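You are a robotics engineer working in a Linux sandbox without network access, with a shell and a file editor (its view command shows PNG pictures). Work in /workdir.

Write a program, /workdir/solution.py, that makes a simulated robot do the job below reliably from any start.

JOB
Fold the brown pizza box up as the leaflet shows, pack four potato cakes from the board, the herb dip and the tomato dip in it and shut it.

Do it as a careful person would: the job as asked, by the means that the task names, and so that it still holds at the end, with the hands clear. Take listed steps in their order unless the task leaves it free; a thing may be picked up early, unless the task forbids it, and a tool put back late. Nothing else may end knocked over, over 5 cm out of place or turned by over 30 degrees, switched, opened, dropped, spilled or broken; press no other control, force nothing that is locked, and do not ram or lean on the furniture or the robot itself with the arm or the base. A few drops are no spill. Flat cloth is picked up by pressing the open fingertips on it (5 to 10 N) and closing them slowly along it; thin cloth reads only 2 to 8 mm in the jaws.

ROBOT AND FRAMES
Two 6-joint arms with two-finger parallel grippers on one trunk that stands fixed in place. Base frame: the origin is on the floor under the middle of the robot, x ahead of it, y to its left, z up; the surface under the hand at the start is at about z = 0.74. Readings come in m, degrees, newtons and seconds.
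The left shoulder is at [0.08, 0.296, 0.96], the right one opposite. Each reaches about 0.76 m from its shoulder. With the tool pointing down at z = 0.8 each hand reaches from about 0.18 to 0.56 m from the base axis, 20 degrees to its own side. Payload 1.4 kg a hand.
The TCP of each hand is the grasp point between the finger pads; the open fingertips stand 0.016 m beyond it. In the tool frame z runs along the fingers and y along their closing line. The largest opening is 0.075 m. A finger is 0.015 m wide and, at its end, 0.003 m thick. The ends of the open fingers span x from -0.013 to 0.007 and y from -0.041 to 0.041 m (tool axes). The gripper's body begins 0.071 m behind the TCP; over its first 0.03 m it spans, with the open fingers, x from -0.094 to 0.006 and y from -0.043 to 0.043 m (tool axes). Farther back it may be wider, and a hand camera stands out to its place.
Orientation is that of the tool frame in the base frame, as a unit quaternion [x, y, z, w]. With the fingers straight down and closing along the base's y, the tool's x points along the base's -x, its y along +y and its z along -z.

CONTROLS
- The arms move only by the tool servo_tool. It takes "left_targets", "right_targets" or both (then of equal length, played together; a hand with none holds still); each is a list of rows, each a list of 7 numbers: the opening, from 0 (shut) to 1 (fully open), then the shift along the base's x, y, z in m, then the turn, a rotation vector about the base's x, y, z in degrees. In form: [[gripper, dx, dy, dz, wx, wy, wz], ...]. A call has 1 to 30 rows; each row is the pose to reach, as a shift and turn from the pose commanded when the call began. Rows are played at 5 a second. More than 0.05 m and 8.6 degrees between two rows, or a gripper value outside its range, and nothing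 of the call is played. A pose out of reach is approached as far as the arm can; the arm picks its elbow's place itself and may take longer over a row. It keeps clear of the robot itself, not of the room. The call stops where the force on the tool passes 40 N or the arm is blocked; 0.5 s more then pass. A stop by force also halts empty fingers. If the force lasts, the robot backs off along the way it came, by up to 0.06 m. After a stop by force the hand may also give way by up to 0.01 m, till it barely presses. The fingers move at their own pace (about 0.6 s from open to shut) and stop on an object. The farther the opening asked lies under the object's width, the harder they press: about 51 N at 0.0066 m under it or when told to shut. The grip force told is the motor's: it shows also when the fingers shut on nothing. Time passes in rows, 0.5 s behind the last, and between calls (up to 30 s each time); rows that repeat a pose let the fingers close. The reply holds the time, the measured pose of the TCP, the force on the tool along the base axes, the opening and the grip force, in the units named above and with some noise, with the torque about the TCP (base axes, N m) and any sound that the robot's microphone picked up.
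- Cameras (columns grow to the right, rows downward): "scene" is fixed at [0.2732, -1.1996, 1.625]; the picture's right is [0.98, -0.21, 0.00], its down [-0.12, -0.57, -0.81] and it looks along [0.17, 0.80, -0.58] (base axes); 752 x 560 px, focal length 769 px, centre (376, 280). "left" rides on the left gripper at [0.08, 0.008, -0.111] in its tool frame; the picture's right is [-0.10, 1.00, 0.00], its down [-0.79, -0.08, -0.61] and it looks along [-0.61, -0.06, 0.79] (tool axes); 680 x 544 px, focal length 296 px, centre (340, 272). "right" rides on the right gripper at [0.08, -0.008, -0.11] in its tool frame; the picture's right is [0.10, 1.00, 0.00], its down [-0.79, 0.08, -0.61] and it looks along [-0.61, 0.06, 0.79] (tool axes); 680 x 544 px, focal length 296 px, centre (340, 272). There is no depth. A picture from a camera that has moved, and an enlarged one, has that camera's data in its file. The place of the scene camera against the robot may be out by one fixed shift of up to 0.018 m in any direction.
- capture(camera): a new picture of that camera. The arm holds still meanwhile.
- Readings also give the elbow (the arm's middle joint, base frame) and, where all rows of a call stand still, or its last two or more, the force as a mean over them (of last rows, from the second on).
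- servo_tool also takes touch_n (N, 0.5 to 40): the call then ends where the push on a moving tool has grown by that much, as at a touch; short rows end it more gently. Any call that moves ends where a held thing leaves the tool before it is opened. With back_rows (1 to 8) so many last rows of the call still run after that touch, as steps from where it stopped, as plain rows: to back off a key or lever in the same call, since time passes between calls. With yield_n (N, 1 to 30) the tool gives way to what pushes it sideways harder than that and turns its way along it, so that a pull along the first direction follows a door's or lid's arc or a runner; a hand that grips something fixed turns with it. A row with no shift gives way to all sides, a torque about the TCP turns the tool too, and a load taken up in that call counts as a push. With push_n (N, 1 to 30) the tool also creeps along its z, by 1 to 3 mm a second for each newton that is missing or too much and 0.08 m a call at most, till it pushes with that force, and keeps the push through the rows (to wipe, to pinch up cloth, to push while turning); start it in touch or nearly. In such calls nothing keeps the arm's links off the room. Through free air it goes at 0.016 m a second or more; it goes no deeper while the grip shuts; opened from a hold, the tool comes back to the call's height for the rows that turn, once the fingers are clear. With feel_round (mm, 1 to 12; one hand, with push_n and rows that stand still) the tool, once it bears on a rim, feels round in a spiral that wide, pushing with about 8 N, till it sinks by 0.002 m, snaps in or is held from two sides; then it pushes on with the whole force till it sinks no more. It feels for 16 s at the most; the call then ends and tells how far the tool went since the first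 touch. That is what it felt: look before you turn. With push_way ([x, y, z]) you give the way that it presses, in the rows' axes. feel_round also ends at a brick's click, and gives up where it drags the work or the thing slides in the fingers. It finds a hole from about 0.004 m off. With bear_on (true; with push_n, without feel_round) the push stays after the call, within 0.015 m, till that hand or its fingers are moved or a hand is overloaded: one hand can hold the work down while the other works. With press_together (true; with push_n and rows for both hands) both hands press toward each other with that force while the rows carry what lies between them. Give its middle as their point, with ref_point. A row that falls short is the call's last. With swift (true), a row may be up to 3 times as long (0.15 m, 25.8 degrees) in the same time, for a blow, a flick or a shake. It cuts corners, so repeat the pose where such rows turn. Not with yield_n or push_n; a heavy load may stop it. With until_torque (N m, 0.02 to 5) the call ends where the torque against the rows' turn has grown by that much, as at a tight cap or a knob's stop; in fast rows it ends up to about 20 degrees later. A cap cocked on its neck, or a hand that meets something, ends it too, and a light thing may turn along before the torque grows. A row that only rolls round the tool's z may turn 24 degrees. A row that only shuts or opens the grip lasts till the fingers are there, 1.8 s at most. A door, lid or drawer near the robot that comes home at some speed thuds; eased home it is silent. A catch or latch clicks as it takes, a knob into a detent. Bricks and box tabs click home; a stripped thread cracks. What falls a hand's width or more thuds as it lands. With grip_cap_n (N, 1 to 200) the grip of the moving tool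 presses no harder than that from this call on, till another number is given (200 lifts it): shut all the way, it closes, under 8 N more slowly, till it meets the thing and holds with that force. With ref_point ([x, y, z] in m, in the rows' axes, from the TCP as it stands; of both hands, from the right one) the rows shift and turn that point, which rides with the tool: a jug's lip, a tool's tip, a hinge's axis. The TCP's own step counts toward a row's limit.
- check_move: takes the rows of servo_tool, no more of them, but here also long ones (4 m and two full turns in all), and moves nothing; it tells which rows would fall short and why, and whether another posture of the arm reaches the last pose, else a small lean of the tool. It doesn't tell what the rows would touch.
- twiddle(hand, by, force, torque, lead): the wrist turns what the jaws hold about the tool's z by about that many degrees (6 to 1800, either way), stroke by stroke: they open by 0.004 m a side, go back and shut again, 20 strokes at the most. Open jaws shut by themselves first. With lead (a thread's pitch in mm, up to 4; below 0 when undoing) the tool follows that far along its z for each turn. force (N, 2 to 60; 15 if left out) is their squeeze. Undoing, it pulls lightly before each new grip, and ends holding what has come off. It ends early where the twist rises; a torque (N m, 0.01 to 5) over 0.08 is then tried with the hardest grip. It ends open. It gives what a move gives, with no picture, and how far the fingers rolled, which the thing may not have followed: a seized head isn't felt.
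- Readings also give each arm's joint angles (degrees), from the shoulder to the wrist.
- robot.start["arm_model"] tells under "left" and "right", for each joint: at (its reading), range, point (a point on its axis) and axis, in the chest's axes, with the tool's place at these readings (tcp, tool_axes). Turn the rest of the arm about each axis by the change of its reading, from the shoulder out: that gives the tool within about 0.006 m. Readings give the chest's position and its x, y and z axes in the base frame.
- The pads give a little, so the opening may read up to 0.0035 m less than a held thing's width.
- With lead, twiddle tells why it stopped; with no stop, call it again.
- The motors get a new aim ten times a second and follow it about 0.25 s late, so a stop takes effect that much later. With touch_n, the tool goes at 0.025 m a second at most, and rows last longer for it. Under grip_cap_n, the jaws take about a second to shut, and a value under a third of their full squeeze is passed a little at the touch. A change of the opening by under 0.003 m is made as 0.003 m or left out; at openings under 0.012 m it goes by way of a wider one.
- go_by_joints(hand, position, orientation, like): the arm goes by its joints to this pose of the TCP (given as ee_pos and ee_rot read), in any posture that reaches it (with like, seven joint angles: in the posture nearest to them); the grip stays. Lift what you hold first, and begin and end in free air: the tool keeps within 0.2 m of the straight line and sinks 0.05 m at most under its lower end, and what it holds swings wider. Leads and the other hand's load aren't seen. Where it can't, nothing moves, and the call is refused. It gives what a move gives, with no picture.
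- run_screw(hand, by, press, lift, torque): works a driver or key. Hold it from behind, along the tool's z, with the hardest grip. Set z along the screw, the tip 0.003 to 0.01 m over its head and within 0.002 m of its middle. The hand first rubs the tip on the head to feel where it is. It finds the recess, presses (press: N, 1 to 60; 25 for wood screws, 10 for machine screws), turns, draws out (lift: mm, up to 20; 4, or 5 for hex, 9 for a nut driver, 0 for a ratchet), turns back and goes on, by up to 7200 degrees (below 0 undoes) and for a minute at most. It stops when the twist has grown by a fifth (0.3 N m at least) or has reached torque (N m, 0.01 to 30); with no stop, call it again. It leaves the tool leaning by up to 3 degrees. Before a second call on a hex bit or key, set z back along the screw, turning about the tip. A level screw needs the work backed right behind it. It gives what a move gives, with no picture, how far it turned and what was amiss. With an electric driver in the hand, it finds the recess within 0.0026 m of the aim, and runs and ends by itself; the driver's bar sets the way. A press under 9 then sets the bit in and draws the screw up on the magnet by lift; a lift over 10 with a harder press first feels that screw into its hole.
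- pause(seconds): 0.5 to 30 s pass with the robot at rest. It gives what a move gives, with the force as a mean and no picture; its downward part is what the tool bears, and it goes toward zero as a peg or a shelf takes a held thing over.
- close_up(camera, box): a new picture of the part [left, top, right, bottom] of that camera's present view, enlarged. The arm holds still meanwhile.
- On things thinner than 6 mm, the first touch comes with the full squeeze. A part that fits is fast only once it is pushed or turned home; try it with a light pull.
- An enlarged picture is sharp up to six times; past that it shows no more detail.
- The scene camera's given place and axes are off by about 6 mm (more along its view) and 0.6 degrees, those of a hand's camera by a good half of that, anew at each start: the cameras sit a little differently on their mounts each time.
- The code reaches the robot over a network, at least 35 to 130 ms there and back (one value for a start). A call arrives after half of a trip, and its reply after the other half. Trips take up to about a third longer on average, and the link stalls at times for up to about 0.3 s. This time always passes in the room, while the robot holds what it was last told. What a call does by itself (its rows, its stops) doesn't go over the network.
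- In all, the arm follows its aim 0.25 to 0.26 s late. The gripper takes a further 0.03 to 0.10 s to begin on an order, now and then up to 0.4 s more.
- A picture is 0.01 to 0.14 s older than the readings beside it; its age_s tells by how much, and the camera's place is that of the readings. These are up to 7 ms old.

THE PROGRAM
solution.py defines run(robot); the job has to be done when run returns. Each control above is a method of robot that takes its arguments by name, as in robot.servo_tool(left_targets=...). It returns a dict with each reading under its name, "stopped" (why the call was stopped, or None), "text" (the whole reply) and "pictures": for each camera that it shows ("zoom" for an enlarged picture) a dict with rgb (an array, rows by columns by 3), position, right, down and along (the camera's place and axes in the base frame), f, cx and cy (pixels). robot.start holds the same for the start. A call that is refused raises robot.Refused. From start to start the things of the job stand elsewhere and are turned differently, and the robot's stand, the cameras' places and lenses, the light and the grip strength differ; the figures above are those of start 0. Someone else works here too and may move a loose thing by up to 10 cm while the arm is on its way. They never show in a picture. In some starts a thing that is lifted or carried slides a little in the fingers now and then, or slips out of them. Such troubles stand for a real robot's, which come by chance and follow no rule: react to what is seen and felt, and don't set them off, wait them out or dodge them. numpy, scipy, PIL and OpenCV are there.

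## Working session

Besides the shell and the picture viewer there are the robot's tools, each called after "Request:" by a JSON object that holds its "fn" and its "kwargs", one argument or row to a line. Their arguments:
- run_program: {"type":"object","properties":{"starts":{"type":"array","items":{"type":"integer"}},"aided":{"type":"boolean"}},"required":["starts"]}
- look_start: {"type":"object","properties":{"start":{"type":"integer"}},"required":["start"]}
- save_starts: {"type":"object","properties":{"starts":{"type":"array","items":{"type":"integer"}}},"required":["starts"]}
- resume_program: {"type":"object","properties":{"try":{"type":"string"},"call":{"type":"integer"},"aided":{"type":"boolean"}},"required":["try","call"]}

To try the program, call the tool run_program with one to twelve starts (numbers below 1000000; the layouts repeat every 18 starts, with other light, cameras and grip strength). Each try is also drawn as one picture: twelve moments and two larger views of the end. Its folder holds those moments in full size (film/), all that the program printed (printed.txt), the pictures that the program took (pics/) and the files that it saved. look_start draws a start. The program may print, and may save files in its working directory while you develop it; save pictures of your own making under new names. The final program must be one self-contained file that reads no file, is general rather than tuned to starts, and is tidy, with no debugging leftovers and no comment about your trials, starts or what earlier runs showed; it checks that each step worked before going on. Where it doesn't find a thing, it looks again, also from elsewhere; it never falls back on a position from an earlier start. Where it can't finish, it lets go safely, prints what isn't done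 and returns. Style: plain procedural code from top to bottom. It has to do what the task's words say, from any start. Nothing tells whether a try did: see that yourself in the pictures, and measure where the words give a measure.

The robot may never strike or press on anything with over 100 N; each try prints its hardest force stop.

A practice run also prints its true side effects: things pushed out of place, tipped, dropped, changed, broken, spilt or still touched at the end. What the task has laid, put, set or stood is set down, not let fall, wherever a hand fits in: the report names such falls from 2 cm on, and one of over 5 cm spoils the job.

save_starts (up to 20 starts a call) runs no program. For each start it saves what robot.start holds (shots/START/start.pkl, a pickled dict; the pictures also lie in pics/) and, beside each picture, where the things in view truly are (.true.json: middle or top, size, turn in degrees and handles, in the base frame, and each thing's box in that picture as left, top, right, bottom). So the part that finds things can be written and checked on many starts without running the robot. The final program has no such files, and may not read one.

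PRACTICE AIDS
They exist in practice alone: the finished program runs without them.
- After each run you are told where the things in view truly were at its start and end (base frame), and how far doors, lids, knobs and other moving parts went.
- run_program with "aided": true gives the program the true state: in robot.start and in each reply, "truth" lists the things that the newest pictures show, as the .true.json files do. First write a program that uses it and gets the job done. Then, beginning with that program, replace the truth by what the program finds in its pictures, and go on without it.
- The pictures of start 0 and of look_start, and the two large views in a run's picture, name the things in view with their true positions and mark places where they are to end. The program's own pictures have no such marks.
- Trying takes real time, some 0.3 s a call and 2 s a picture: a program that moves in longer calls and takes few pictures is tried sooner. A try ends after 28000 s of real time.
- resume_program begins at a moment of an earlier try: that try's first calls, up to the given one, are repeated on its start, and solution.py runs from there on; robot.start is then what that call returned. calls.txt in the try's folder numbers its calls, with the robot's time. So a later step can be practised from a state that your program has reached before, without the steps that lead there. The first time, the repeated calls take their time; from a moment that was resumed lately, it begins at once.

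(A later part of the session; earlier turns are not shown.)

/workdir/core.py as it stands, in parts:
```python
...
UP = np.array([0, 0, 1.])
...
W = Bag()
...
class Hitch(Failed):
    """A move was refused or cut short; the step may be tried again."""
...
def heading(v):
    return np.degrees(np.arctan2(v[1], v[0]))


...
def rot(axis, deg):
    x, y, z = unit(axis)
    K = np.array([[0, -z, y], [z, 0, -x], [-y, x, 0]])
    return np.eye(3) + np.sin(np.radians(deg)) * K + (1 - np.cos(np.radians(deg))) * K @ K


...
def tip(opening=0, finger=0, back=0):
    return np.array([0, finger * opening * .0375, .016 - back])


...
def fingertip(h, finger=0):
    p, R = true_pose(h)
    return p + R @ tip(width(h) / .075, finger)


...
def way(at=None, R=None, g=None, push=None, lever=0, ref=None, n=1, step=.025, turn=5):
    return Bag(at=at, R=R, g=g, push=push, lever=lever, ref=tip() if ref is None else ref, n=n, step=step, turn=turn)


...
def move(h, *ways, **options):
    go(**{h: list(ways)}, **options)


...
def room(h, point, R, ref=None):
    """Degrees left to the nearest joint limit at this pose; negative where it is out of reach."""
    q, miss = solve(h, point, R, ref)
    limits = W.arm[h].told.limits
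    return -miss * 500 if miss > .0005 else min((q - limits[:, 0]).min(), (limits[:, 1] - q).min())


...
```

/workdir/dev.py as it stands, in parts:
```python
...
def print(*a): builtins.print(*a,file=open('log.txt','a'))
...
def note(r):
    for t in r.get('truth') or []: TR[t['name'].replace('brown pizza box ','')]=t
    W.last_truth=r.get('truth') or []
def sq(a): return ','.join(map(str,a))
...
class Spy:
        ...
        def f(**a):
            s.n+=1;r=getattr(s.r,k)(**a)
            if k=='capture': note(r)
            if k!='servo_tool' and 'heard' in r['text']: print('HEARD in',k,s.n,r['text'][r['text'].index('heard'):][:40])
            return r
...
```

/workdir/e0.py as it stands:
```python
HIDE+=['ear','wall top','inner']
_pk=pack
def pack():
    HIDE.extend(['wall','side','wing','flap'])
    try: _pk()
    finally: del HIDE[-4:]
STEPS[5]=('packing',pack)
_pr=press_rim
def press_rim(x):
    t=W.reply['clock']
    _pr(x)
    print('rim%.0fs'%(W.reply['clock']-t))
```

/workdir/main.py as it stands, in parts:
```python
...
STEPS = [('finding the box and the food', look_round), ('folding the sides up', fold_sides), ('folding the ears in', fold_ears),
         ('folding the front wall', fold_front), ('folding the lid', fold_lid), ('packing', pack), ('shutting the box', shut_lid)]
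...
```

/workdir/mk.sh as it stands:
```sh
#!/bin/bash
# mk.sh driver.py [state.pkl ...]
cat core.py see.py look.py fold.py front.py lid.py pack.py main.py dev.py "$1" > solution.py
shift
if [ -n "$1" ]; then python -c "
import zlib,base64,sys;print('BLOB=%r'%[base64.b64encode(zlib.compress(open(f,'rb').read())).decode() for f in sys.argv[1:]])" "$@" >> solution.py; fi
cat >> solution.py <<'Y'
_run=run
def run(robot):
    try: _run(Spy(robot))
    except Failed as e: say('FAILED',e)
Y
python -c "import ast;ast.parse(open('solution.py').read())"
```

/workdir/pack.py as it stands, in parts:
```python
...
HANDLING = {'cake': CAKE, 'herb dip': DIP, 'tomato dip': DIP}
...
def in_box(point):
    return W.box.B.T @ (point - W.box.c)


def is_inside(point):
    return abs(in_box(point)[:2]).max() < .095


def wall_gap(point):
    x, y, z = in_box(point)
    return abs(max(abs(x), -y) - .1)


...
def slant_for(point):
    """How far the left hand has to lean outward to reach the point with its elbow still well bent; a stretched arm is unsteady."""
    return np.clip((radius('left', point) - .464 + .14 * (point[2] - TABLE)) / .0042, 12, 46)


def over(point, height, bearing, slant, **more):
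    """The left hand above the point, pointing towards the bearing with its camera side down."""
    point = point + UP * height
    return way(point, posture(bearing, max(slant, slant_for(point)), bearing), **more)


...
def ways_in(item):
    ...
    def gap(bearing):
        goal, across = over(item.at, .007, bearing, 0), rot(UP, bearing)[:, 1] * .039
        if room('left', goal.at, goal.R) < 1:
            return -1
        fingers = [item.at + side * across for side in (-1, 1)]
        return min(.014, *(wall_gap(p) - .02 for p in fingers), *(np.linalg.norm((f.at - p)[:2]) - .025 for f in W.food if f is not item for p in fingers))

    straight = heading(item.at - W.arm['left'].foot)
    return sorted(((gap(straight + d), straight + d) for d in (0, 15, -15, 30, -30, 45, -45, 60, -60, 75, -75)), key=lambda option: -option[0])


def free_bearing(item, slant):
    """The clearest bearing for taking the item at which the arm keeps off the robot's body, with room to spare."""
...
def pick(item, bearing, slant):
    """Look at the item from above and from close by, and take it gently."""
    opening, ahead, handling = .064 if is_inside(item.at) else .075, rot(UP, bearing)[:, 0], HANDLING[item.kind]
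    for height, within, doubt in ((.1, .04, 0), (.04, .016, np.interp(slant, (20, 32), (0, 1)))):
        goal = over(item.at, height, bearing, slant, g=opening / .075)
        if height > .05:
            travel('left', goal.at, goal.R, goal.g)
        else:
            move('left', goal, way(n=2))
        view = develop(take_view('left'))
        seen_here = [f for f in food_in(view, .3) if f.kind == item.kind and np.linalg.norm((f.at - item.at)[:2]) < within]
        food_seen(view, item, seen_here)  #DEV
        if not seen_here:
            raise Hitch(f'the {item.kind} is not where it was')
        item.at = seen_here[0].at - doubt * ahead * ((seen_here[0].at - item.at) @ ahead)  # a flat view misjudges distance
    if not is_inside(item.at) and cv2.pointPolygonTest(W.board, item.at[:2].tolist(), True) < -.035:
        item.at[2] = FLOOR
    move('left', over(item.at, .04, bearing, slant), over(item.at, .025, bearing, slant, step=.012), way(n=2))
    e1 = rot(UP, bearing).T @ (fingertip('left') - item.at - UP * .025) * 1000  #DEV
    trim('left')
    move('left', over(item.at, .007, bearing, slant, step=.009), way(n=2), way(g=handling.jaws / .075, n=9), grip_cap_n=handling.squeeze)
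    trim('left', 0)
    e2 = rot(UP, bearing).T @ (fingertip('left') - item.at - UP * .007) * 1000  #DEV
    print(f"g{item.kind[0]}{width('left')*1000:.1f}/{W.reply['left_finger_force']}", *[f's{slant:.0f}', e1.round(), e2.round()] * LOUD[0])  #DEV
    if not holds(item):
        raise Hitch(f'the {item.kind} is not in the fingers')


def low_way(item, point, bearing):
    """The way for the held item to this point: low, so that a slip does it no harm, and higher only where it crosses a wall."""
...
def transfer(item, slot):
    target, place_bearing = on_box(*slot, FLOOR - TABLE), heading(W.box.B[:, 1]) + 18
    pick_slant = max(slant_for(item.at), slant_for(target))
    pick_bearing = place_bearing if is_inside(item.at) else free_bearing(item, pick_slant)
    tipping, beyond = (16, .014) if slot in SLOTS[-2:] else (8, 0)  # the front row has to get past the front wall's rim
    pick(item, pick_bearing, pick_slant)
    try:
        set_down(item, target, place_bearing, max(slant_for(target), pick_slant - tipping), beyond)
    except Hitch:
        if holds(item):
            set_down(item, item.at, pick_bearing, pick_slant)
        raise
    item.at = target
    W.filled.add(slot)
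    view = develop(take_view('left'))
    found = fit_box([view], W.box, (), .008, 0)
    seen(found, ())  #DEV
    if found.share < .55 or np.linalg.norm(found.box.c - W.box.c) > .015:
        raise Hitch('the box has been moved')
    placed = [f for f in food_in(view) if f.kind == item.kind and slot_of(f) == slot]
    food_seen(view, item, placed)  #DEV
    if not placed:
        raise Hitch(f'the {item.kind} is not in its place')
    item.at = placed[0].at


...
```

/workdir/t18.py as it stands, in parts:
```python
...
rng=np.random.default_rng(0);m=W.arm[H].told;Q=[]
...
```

View /tmp/a.png

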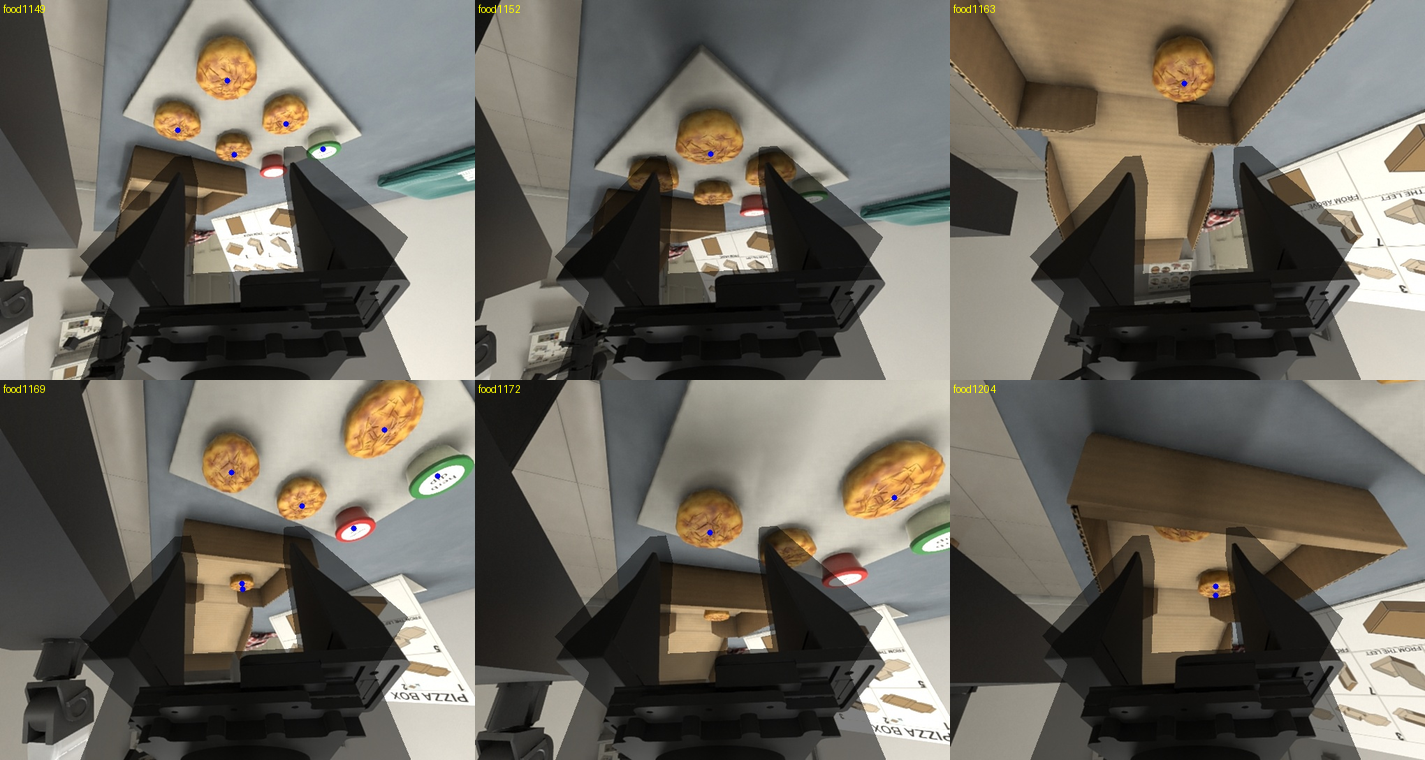

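```bash
cd /workdir && python - <<'E'
s=open('pack.py').read()
def rep(a,b):
    global s
    assert s.count(a)==1,a
    s=s.replace(a,b)
rep("""        goal, across = over(item.at, .007, bearing, 0), rot(UP, bearing)[:, 1] * .039
        if room('left', goal.at, goal.R) < 1:
            return -1
        fingers = [item.at + side * across for side in (-1, 1)]
        return min(.014, *(wall_gap(p) - .02 for p in fingers), *(np.linalg.norm((f.at - p)[:2]) - .025 for f in W.food if f is not item for p in fingers))

    straight = heading(item.at - W.arm['left'].foot)
    return sorted(((gap(straight + d), straight + d) for d in (0, 15, -15, 30, -30, 45, -45, 60, -60, 75, -75)), key=lambda option: -option[0])
""","""        goal, (ahead, across, _) = over(item.at, .007, bearing, 0), rot(UP, bearing).T
        if room('left', goal.at, goal.R) < 1:
            return -1
        fingers = [item.at + side * across * .039 for side in (-1, 1)]
        at_rim = [p - ahead * .05 * np.tan(np.radians(slant_for(item.at))) for p in fingers]
        walls = [wall_gap(p) * (1 if is_inside(p) == is_inside(item.at) else -1) - .02 for p in fingers + at_rim]
        return min(.014, *walls, *(np.linalg.norm((f.at - p)[:2]) - .025 for f in W.food if f is not item for p in fingers))

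    bearings = [*heading(item.at - W.arm['left'].foot) + np.array([0, 15, -15, 30, -30, 45, -45, 60, -60, 75, -75]), heading(W.box.B[:, 1])]
    return sorted(((gap(bearing), bearing) for bearing in bearings), key=lambda option: -option[0])
""")
rep("""    \"\"\"Look at the item from above and from close by, and take it gently.\"\"\"
    opening, ahead, handling = .064 if is_inside(item.at) else .075, rot(UP, bearing)[:, 0], HANDLING[item.kind]
    for height, within, doubt in ((.1, .04, 0), (.04, .016, np.interp(slant, (20, 32), (0, 1)))):
        goal = over(item.at, height, bearing, slant, g=opening / .075)
""","""    \"\"\"Look at the item from above and from close by, and take it gently. In the box the front wall may hide it from there.\"\"\"
    inside, ahead, handling = is_inside(item.at), rot(UP, bearing)[:, 0], HANDLING[item.kind]
    for height, within, doubt in [(.1, .016, 1)] if inside else [(.1, .04, 0), (.04, .016, np.interp(slant, (20, 32), (0, 1)))]:
        goal = over(item.at, height, bearing, slant, g=.87 if inside else 1)
""")
rep("""        if not seen_here:
            raise Hitch(f'the {item.kind} is not where it was')
        item.at = seen_here[0].at - doubt * ahead * ((seen_here[0].at - item.at) @ ahead)  # a flat view misjudges distance
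    if not is_inside(item.at) and cv2""","""        if seen_here:
            item.at = seen_here[0].at - doubt * ahead * ((seen_here[0].at - item.at) @ ahead)  # a flat view misjudges distance
        elif not inside:
            raise Hitch(f'the {item.kind} is not where it was')
    if not inside and cv2""")
rep("""    pick_slant = max(slant_for(item.at), slant_for(target))
    pick_bearing = place_bearing if is_inside(item.at) else free_bearing(item, pick_slant)
""","""    pick_slant = max(slant_for(item.at), 0 if wall_gap(item.at) < .07 else slant_for(target))
    pick_bearing = free_bearing(item, pick_slant)
""")
open('pack.py','w').write(s)
E
cat e21.py; echo ----; cat e22.py; echo ----; cat e20.py; ls runs/139_start88/st11*.pkl
```

```text
HIDE+=['ear','wall top','inner']
def probe(x,y,R=None):
    h='right';spot=on_box(x,y);R=upright(h,spot)
    reach_over(h,spot,R,0)
    move(h,way(spot+UP*.015,R,0),way(n=2));rp('above',h)
    move(h,way(spot+UP*.003,n=2),way(n=2));rp('at3',h)
    for f in (3,8,15):
        move(h,way(push=-f*UP,n=3),way(n=2));rp(f'p{f}',h)
    move(h,way(push=0*UP,n=3),way(spot+UP*.05))
def run(robot):
    begin(robot);LOUD[0]=1
    W.arm['right'].lost=False
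    probe(.08,.04)
    for dip in (2.5,4,3.2):
        s=stance('near side');print(s.tilt,s.roll,s.radial,s.angle)
        mv=globals()['move']
        def m2(h,*w,**k): mv(h,*w,**k);rp('m',h)
        try_to(lift_stroke,s,dip,180);rp('end','right')
        observe(0,['near side'])
----
HIDE+=['ear','wall top','inner']
_tr=trace
def trace():
    r=W.reply;note(r);a=W.arm['right'];p,R=read_pose('right')
    print(W.robot.n,r['clock'],r['stopped'],((p-a.sent[0])*1000).round(),np.degrees(rotvec(R@a.sent[1].T)).round(1),r['right_joint angles'],r['right_wrist_force'],[l[:200] for l in r['text'].split('\n') if not re.match(r'(left|right)_|clock|chest',l)])
def run(robot):
    begin(robot);LOUD[0]=1
    W.arm['right'].lost=False
    s=stance('near side')
    try_to(lift_stroke,s,3.2,180);rp('end','right')
    observe(0,['near side'])
----
MODE=1
def cake(t):
    note(W.reply);p,R=true_pose('left');tp=p+R@tip();fw=unit(R[:,2]*[1,1,0])
    I=[x for x in W.last_truth if 'cake' in x['name']]
    if not I: print(t,'none');return
    T=min(I,key=lambda x:np.linalg.norm(GAUGE[0]@x['centre']+GAUGE[1]-tp));P=GAUGE[0]@T['centre']+GAUGE[1]
    print(t,f"{W.reply['clock']:.1f} tip",(tp*1000).round(),f"s{np.degrees(np.arccos(-R[2,2])):.0f} f{(P-tp)@fw*1000:.1f} l{(P-tp)@R[:,1]*1000:.1f} z{(P-tp)[2]*1000:.1f} t{T['tilt']:.0f} w{width('left')*1000:.1f} g{W.reply['left_finger_force']}",T['size'])
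def run(robot):
    global move
    restore(robot,BLOB[0]);W.reply=robot.start
    adopt('left');a=W.arm['left'];a.g=GRIP['cake']/.075
    a.sent=command('left',Bag(p=a.p,R=a.R,q=a.q,g=a.g,push=np.zeros(3),point=a.p))
    cake('start')
    try_to(move,'left',way(g=.8,n=4));rise('left',.12);a.lost=True
    take_stock();W.filled|=set(SLOTS[:4])
    mv=move
    for kind,cap in (('herb dip',11),('tomato dip',16)):
        item=next(f for f in W.food if f.kind==kind);GRIP[kind]=.038
        move=lambda h,*w,**k: mv(h,*w,**{**k,**({'grip_cap_n':cap} if 'grip_cap_n' in k else {})})
        transfer(item,slot_of(item))
runs/139_start88/st111.pkl
runs/139_start88/st1117.pkl
runs/139_start88/st1119.pkl
runs/139_start88/st1125.pkl
runs/139_start88/st1131.pkl
runs/139_start88/st1143.pkl
runs/139_start88/st1163.pkl
runs/139_start88/st1189.pkl
runs/139_start88/st1198.pkl
```

```bash
cd /workdir && python - <<'E'
s=open('pack.py').read()
a="0 if wall_gap(item.at) < .07 else slant_for(target))"
assert a in s
s=s.replace(a,"0 if is_inside(item.at) else slant_for(target))")
open('pack.py','w').write(s)
E
./mk.sh e0.py runs/139_start88/st1189.pkl
```

```text
(no output)
```

Request:
{"fn": "resume_program", "kwargs": {
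  "try": "139_start88",
  "call": 1189,
  "aided": true
}}

```text
start 88: the program ran to its end; ended at 2095 s after 195 calls; force stops 2, the hardest at 40 N; side effects: none; picture: runs/140_start88/film.png
truly, at the start (base frame, m): brown pizza box middle [0.386, -0.291, 0.741], turned 171.0 degrees; potato cake middle [0.356, 0.113, 0.758], turned -140.0 degrees; brown pizza box inside top [0.386, -0.293, 0.743], turned 171.0 degrees; potato cake middle [0.271, 0.13, 0.758], turned 80.0 degrees; potato cake middle [0.344, 0.028, 0.758], turned -70.0 degrees; potato cake middle [0.257, 0.045, 0.758], turned 150.0 degrees; herb dip middle [0.446, 0.098, 0.761], turned -100.0 degrees; tomato dip middle [0.43, 0.013, 0.761], turned -100.0 degrees; brown pizza box right side middle [0.265, -0.273, 0.741], turned to 0.0 degrees (shut 90.0, open 0.0); brown pizza box right front ear middle [0.284, -0.147, 0.741], turned to -0.0 degrees (shut 90.0, open 0.0); brown pizza box front wall middle [0.405, -0.165, 0.741], turned to -0.0 degrees (shut 90.0, open 0.0); brown pizza box wall top middle [0.409, -0.137, 0.741], turned to -0.0 degrees (shut 90.0, open 0.0); board middle [0.352, 0.072, 0.744], turned -100.0 degrees; brown pizza box inner wall middle [0.414, -0.109, 0.741], turned to 0.0 degrees (shut 90.0, open 0.0); brown pizza box right back ear middle [0.247, -0.398, 0.741], turned to 0.0 degrees (shut 90.0, open 0.0); brown pizza box back wall middle [0.367, -0.417, 0.741], turned to -0.0 degrees (shut 90.0, open 0.0)
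truly, at the end (base frame, m): board middle [0.352, 0.076, 0.744], turned -99.0 degrees; brown pizza box wall top middle [0.32, -0.037, 0.793], turned to 84.4 degrees (shut 90.0, open 0.0); brown pizza box right lid wing middle [0.237, -0.146, 0.769], turned to 90.5 degrees (shut 90.0, open 0.0); brown pizza box front wall middle [0.319, -0.033, 0.767], turned to 89.5 degrees (shut 90.0, open 0.0); brown pizza box lid middle [0.328, -0.141, 0.789], turned to 93.8 degrees (shut 90.0, open 0.0); brown pizza box right side middle [0.232, -0.143, 0.767], turned to 89.8 degrees (shut 90.0, open 0.0); brown pizza box inner wall middle [0.32, -0.04, 0.768], turned to 94.8 degrees (shut 90.0, open 0.0)
truly, parts that move: brown pizza box right side turns from 90 (shut) to 0 (open) degrees: 0 at the start, 0 to 129.9 on the way, 89.8 at the end; brown pizza box right front ear turns from 90 (shut) to 0 (open) degrees: -0 at the start, -0.8 to 164.4 on the way, 89.6 at the end; brown pizza box front wall turns from 90 (shut) to 0 (open) degrees: -0 at the start, -1 to 90.6 on the way, 89.5 at the end; brown pizza box wall top turns from 90 (shut) to 0 (open) degrees: -0 at the start, -0 to 87.5 on the way, 84.4 at the end; brown pizza box inner wall turns from 90 (shut) to 0 (open) degrees: 0 at the start, 0 to 122.3 on the way, 94.8 at the end; brown pizza box right back ear turns from 90 (shut) to 0 (open) degrees: 0 at the start, -0.1 to 162.9 on the way, 89.5 at the end; brown pizza box back wall turns from 90 (shut) to 0 (open) degrees: -0 at the start, -0.6 to 90.5 on the way, 88.1 at the end; brown pizza box left side turns from 90 (shut) to 0 (open) degrees: 0 at the start, 0 to 145.7 on the way, 89.6 at the end
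packing 1341; box 1379;
```

```bash
cd /workdir; for d in runs/1[12]*_start* runs/13*_start* runs/14*_start*; do [ -f $d/log.txt ] && grep -B2 -H "HITCH transfer" $d/log.txt | grep -v "not where it was" | grep -E "HITCH transfer" | cut -c1-150; done | head -40; echo; grep -h "^held" runs/13[59]*/log.txt runs/140*/log.txt | awk '{print $2,$4,$5,$7}' | sort | uniq -c | sort -k1,1nr | head -70 | column -c 200
```

```text
runs/119_start34/log.txt:HITCH transfer left hand would fall short: row 3, 4, 5 (row 3: the arm would meet the robot's body; short by 0.016 m and 0.0 
runs/119_start34/log.txt:HITCH transfer left hand would fall short: row 3, 4, 5 (row 3: the arm would meet the robot's body; short by 0.015 m and 0.0 
runs/119_start34/log.txt:HITCH transfer left hand would fall short: row 3, 4, 5 (row 3: the arm would meet the robot's body; short by 0.015 m and 0.0 
runs/119_start34/log.txt:HITCH transfer left hand would fall short: row 3, 4, 5 (row 3: the arm would meet the robot's body; short by 0.016 m and 0.0 
runs/119_start34/log.txt:HITCH transfer left hand would fall short: row 3, 4, 5 (row 3: the arm would meet the robot's body; short by 0.015 m and 0.0 
runs/119_start34/log.txt:HITCH transfer left hand would fall short: row 3, 4, 5 (row 3: the arm would meet the robot's body; short by 0.016 m and 0.0 
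runs/119_start34/log.txt:HITCH transfer left hand would fall short: row 3, 4, 5 (row 3: the arm would meet the robot's body; short by 0.016 m and 0.0 
runs/119_start34/log.txt:HITCH transfer left hand would fall short: row 3, 4, 5 (row 3: the arm would meet the robot's body; short by 0.016 m and 0.0 
runs/119_start34/log.txt:HITCH transfer left hand would fall short: row 3, 4, 5 (row 3: the arm would meet the robot's body; short by 0.016 m and 0.0 
runs/119_start34/log.txt:HITCH transfer left hand would fall short: row 3, 4, 5 (row 3: the arm would meet the robot's body; short by 0.016 m and 0.0 
runs/119_start34/log.txt:HITCH transfer left hand would fall short: row 3, 4, 5 (row 3: the arm would meet the robot's body; short by 0.016 m and 0.0 
runs/119_start34/log.txt:HITCH transfer left hand would fall short: row 3, 4, 5 (row 3: the arm would meet the robot's body; short by 0.017 m and 0.0 
runs/119_start34/log.txt:HITCH transfer left hand would fall short: row 3, 4, 5 (row 3: the arm would meet the robot's body; short by 0.016 m and 0.0 
runs/119_start34/log.txt:HITCH transfer left hand would fall short: row 3, 4, 5 (row 3: the arm would meet the robot's body; short by 0.016 m and 0.0 
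runs/119_start34/log.txt:HITCH transfer left hand would fall short: row 3, 4, 5 (row 3: the arm would meet the robot's body; short by 0.016 m and 0.0 
runs/119_start34/log.txt:HITCH transfer left hand would fall short: row 3, 4, 5 (row 3: the arm would meet the robot's body; short by 0.016 m and 0.0 
runs/122_start22/log.txt:HITCH transfer stopped in row 7 (left hand): the held thing left the tool; the commanded pose is now the measured one
runs/122_start22/log.txt:HITCH transfer the cake is not in the fingers
runs/122_start25/log.txt:HITCH transfer the cake is not in the fingers
runs/122_start25/log.txt:HITCH transfer stopped in row 15 (left hand): the held thing left the tool; the commanded pose is now the measured one
runs/122_start33/log.txt:HITCH transfer left hand would fall short: row 2, 3, 4, 5, 6, 7, 8, 9, 10, 11, 12, 13, 14, 15 (row 2: the arm would meet the 
runs/122_start33/log.txt:HITCH transfer left hand would fall short: row 2, 3, 4, 5, 6, 7, 8, 9, 10, 11, 12, 13, 14, 15 (row 2: the arm would meet the 
runs/122_start33/log.txt:HITCH transfer left hand would fall short: row 3, 4, 5, 6, 7, 8, 9, 10, 11, 12, 13, 14, 15 (row 3: the arm would meet the rob
runs/122_start33/log.txt:HITCH transfer left hand would fall short: row 2, 3, 4, 5, 6, 7, 8, 9, 10, 11, 12, 13, 14, 15 (row 2: the arm would meet the 
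runs/122_start33/log.txt:HITCH transfer left hand would fall short: row 2, 3, 4, 5, 6, 7, 8, 9, 10, 11, 12, 13, 14, 15 (row 2: the arm would meet the 
runs/122_start33/log.txt:HITCH transfer left hand would fall short: row 2, 3, 4, 5, 6, 7, 8, 9, 10, 11, 12, 13, 14, 15 (row 2: the arm would meet the 
runs/122_start33/log.txt:HITCH transfer left hand would fall short: row 2, 3, 4, 5, 6, 7, 8, 9, 10, 11, 12, 13, 14, 15 (row 2: the arm would meet the 
runs/122_start33/log.txt:HITCH transfer left hand would fall short: row 2, 3, 4, 5, 6, 7, 8, 9, 10, 11, 12, 13, 14, 15 (row 2: the arm would meet the 
runs/122_start33/log.txt:HITCH transfer left hand would fall short: row 2, 3, 4, 5, 6, 7, 8, 9, 10, 11, 12, 13, 14, 15 (row 2: the arm would meet the 
runs/122_start33/log.txt:HITCH transfer left hand would fall short: row 2, 3, 4, 5, 6, 7, 8, 9, 10, 11, 12, 13, 14, 15 (row 2: the arm would meet the 
runs/122_start33/log.txt:HITCH transfer left hand would fall short: row 2, 3, 4, 5, 6, 7, 8, 9, 10, 11, 12, 13, 14, 15 (row 2: the arm would meet the 
runs/122_start33/log.txt:HITCH transfer left hand would fall short: row 2, 3, 4, 5, 6, 7, 8, 9, 10, 11, 12, 13, 14, 15 (row 2: the arm would meet the 
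runs/122_start33/log.txt:HITCH transfer left hand would fall short: row 2, 3, 4, 5, 6, 7, 8, 9, 10, 11, 12, 13, 14, 15 (row 2: the arm would meet the 
runs/122_start33/log.txt:HITCH transfer left hand would fall short: row 2, 3, 4, 5, 6, 7, 8, 9, 10, 11, 12, 13, 14, 15 (row 2: the arm would meet the 
runs/122_start33/log.txt:HITCH transfer left hand would fall short: row 2, 3, 4, 5, 6, 7, 8, 9, 10, 11, 12, 13, 14, 15 (row 2: the arm would meet the 
runs/122_start33/log.txt:HITCH transfer left hand would fall short: row 2, 3, 4, 5, 6, 7, 8, 9, 10, 11, 12, 13, 14, 15 (row 2: the arm would meet the 
runs/126_start18/log.txt:HITCH transfer stopped in row 8 (left hand): the held thing left the tool; the commanded pose is now the measured one
runs/130_start46/log.txt:HITCH transfer stopped in row 16 (left hand): the held thing left the tool; the commanded pose is now the measured one
runs/135_start74/log.txt:HITCH transfer stopped in row 18 (left hand): the held thing left the tool; the commanded pose is now the measured one
runs/139_start88/log.txt:HITCH transfer stopped in row 12 (left hand): the held thing left the tool; the commanded pose is now the measured one
bash: column: command not found
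```

```bash
cd /workdir && cat > e23.py <<'E'
exec_e0=None
HIDE+=['ear','wall top','inner']
_pk=pack
DROP=Bag(rng=None,done=set())
_sd=set_down
def set_down(item,point,bearing,slant,beyond=0):
    k=len(W.filled)
    if k not in DROP.done and is_inside(point):
        DROP.done.add(k);Y=DROP.rng.uniform(-.16,-.05)
        a=W.arm['left'];y0=in_box(a.p+a.R@tip())[1]
        entry=point+rot(UP,bearing)[:,0]*beyond;ws=low_way(item,entry,bearing);ys=[in_box(w.at)[1] for w in ws]
        if ys[0]<Y<ys[-1]:
            j=int(np.searchsorted(ys,Y));f=(Y-ys[j-1])/(ys[j]-ys[j-1])
            move('left',*ws[:j],way(ws[j-1].at*(1-f)+ws[j].at*f,ws[j].R),way(n=2),way(g=.9,n=4),way(n=3))
            note(W.robot.capture(camera='scene'));T=list(W.last_truth);note(W.robot.capture(camera='left'));T+=W.last_truth
            I=[x for x in T if item.kind.split()[-1] in x['name']];tp=fingertip('left')
            if I:
                t=min(I,key=lambda x:np.linalg.norm(GAUGE[0]@x['centre']+GAUGE[1]-tp))
                print('DROP',item.kind[0],round(Y*1000),'->',sq((in_box(GAUGE[0]@t['centre']+GAUGE[1])*1000).round().astype(int)),'t%.0f'%t['tilt'])
            raise Hitch('drop')
    _sd(item,point,bearing,slant,beyond)
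def pack():
    DROP.rng=np.random.default_rng(int(W.reply['clock']*10))
    HIDE.extend(['wall','side','wing','flap'])
    try: _pk()
    finally: del HIDE[-4:]
STEPS[5]=('packing',pack)
STEPS.pop()
E
./mk.sh e23.py
```

```text
(no output)
```

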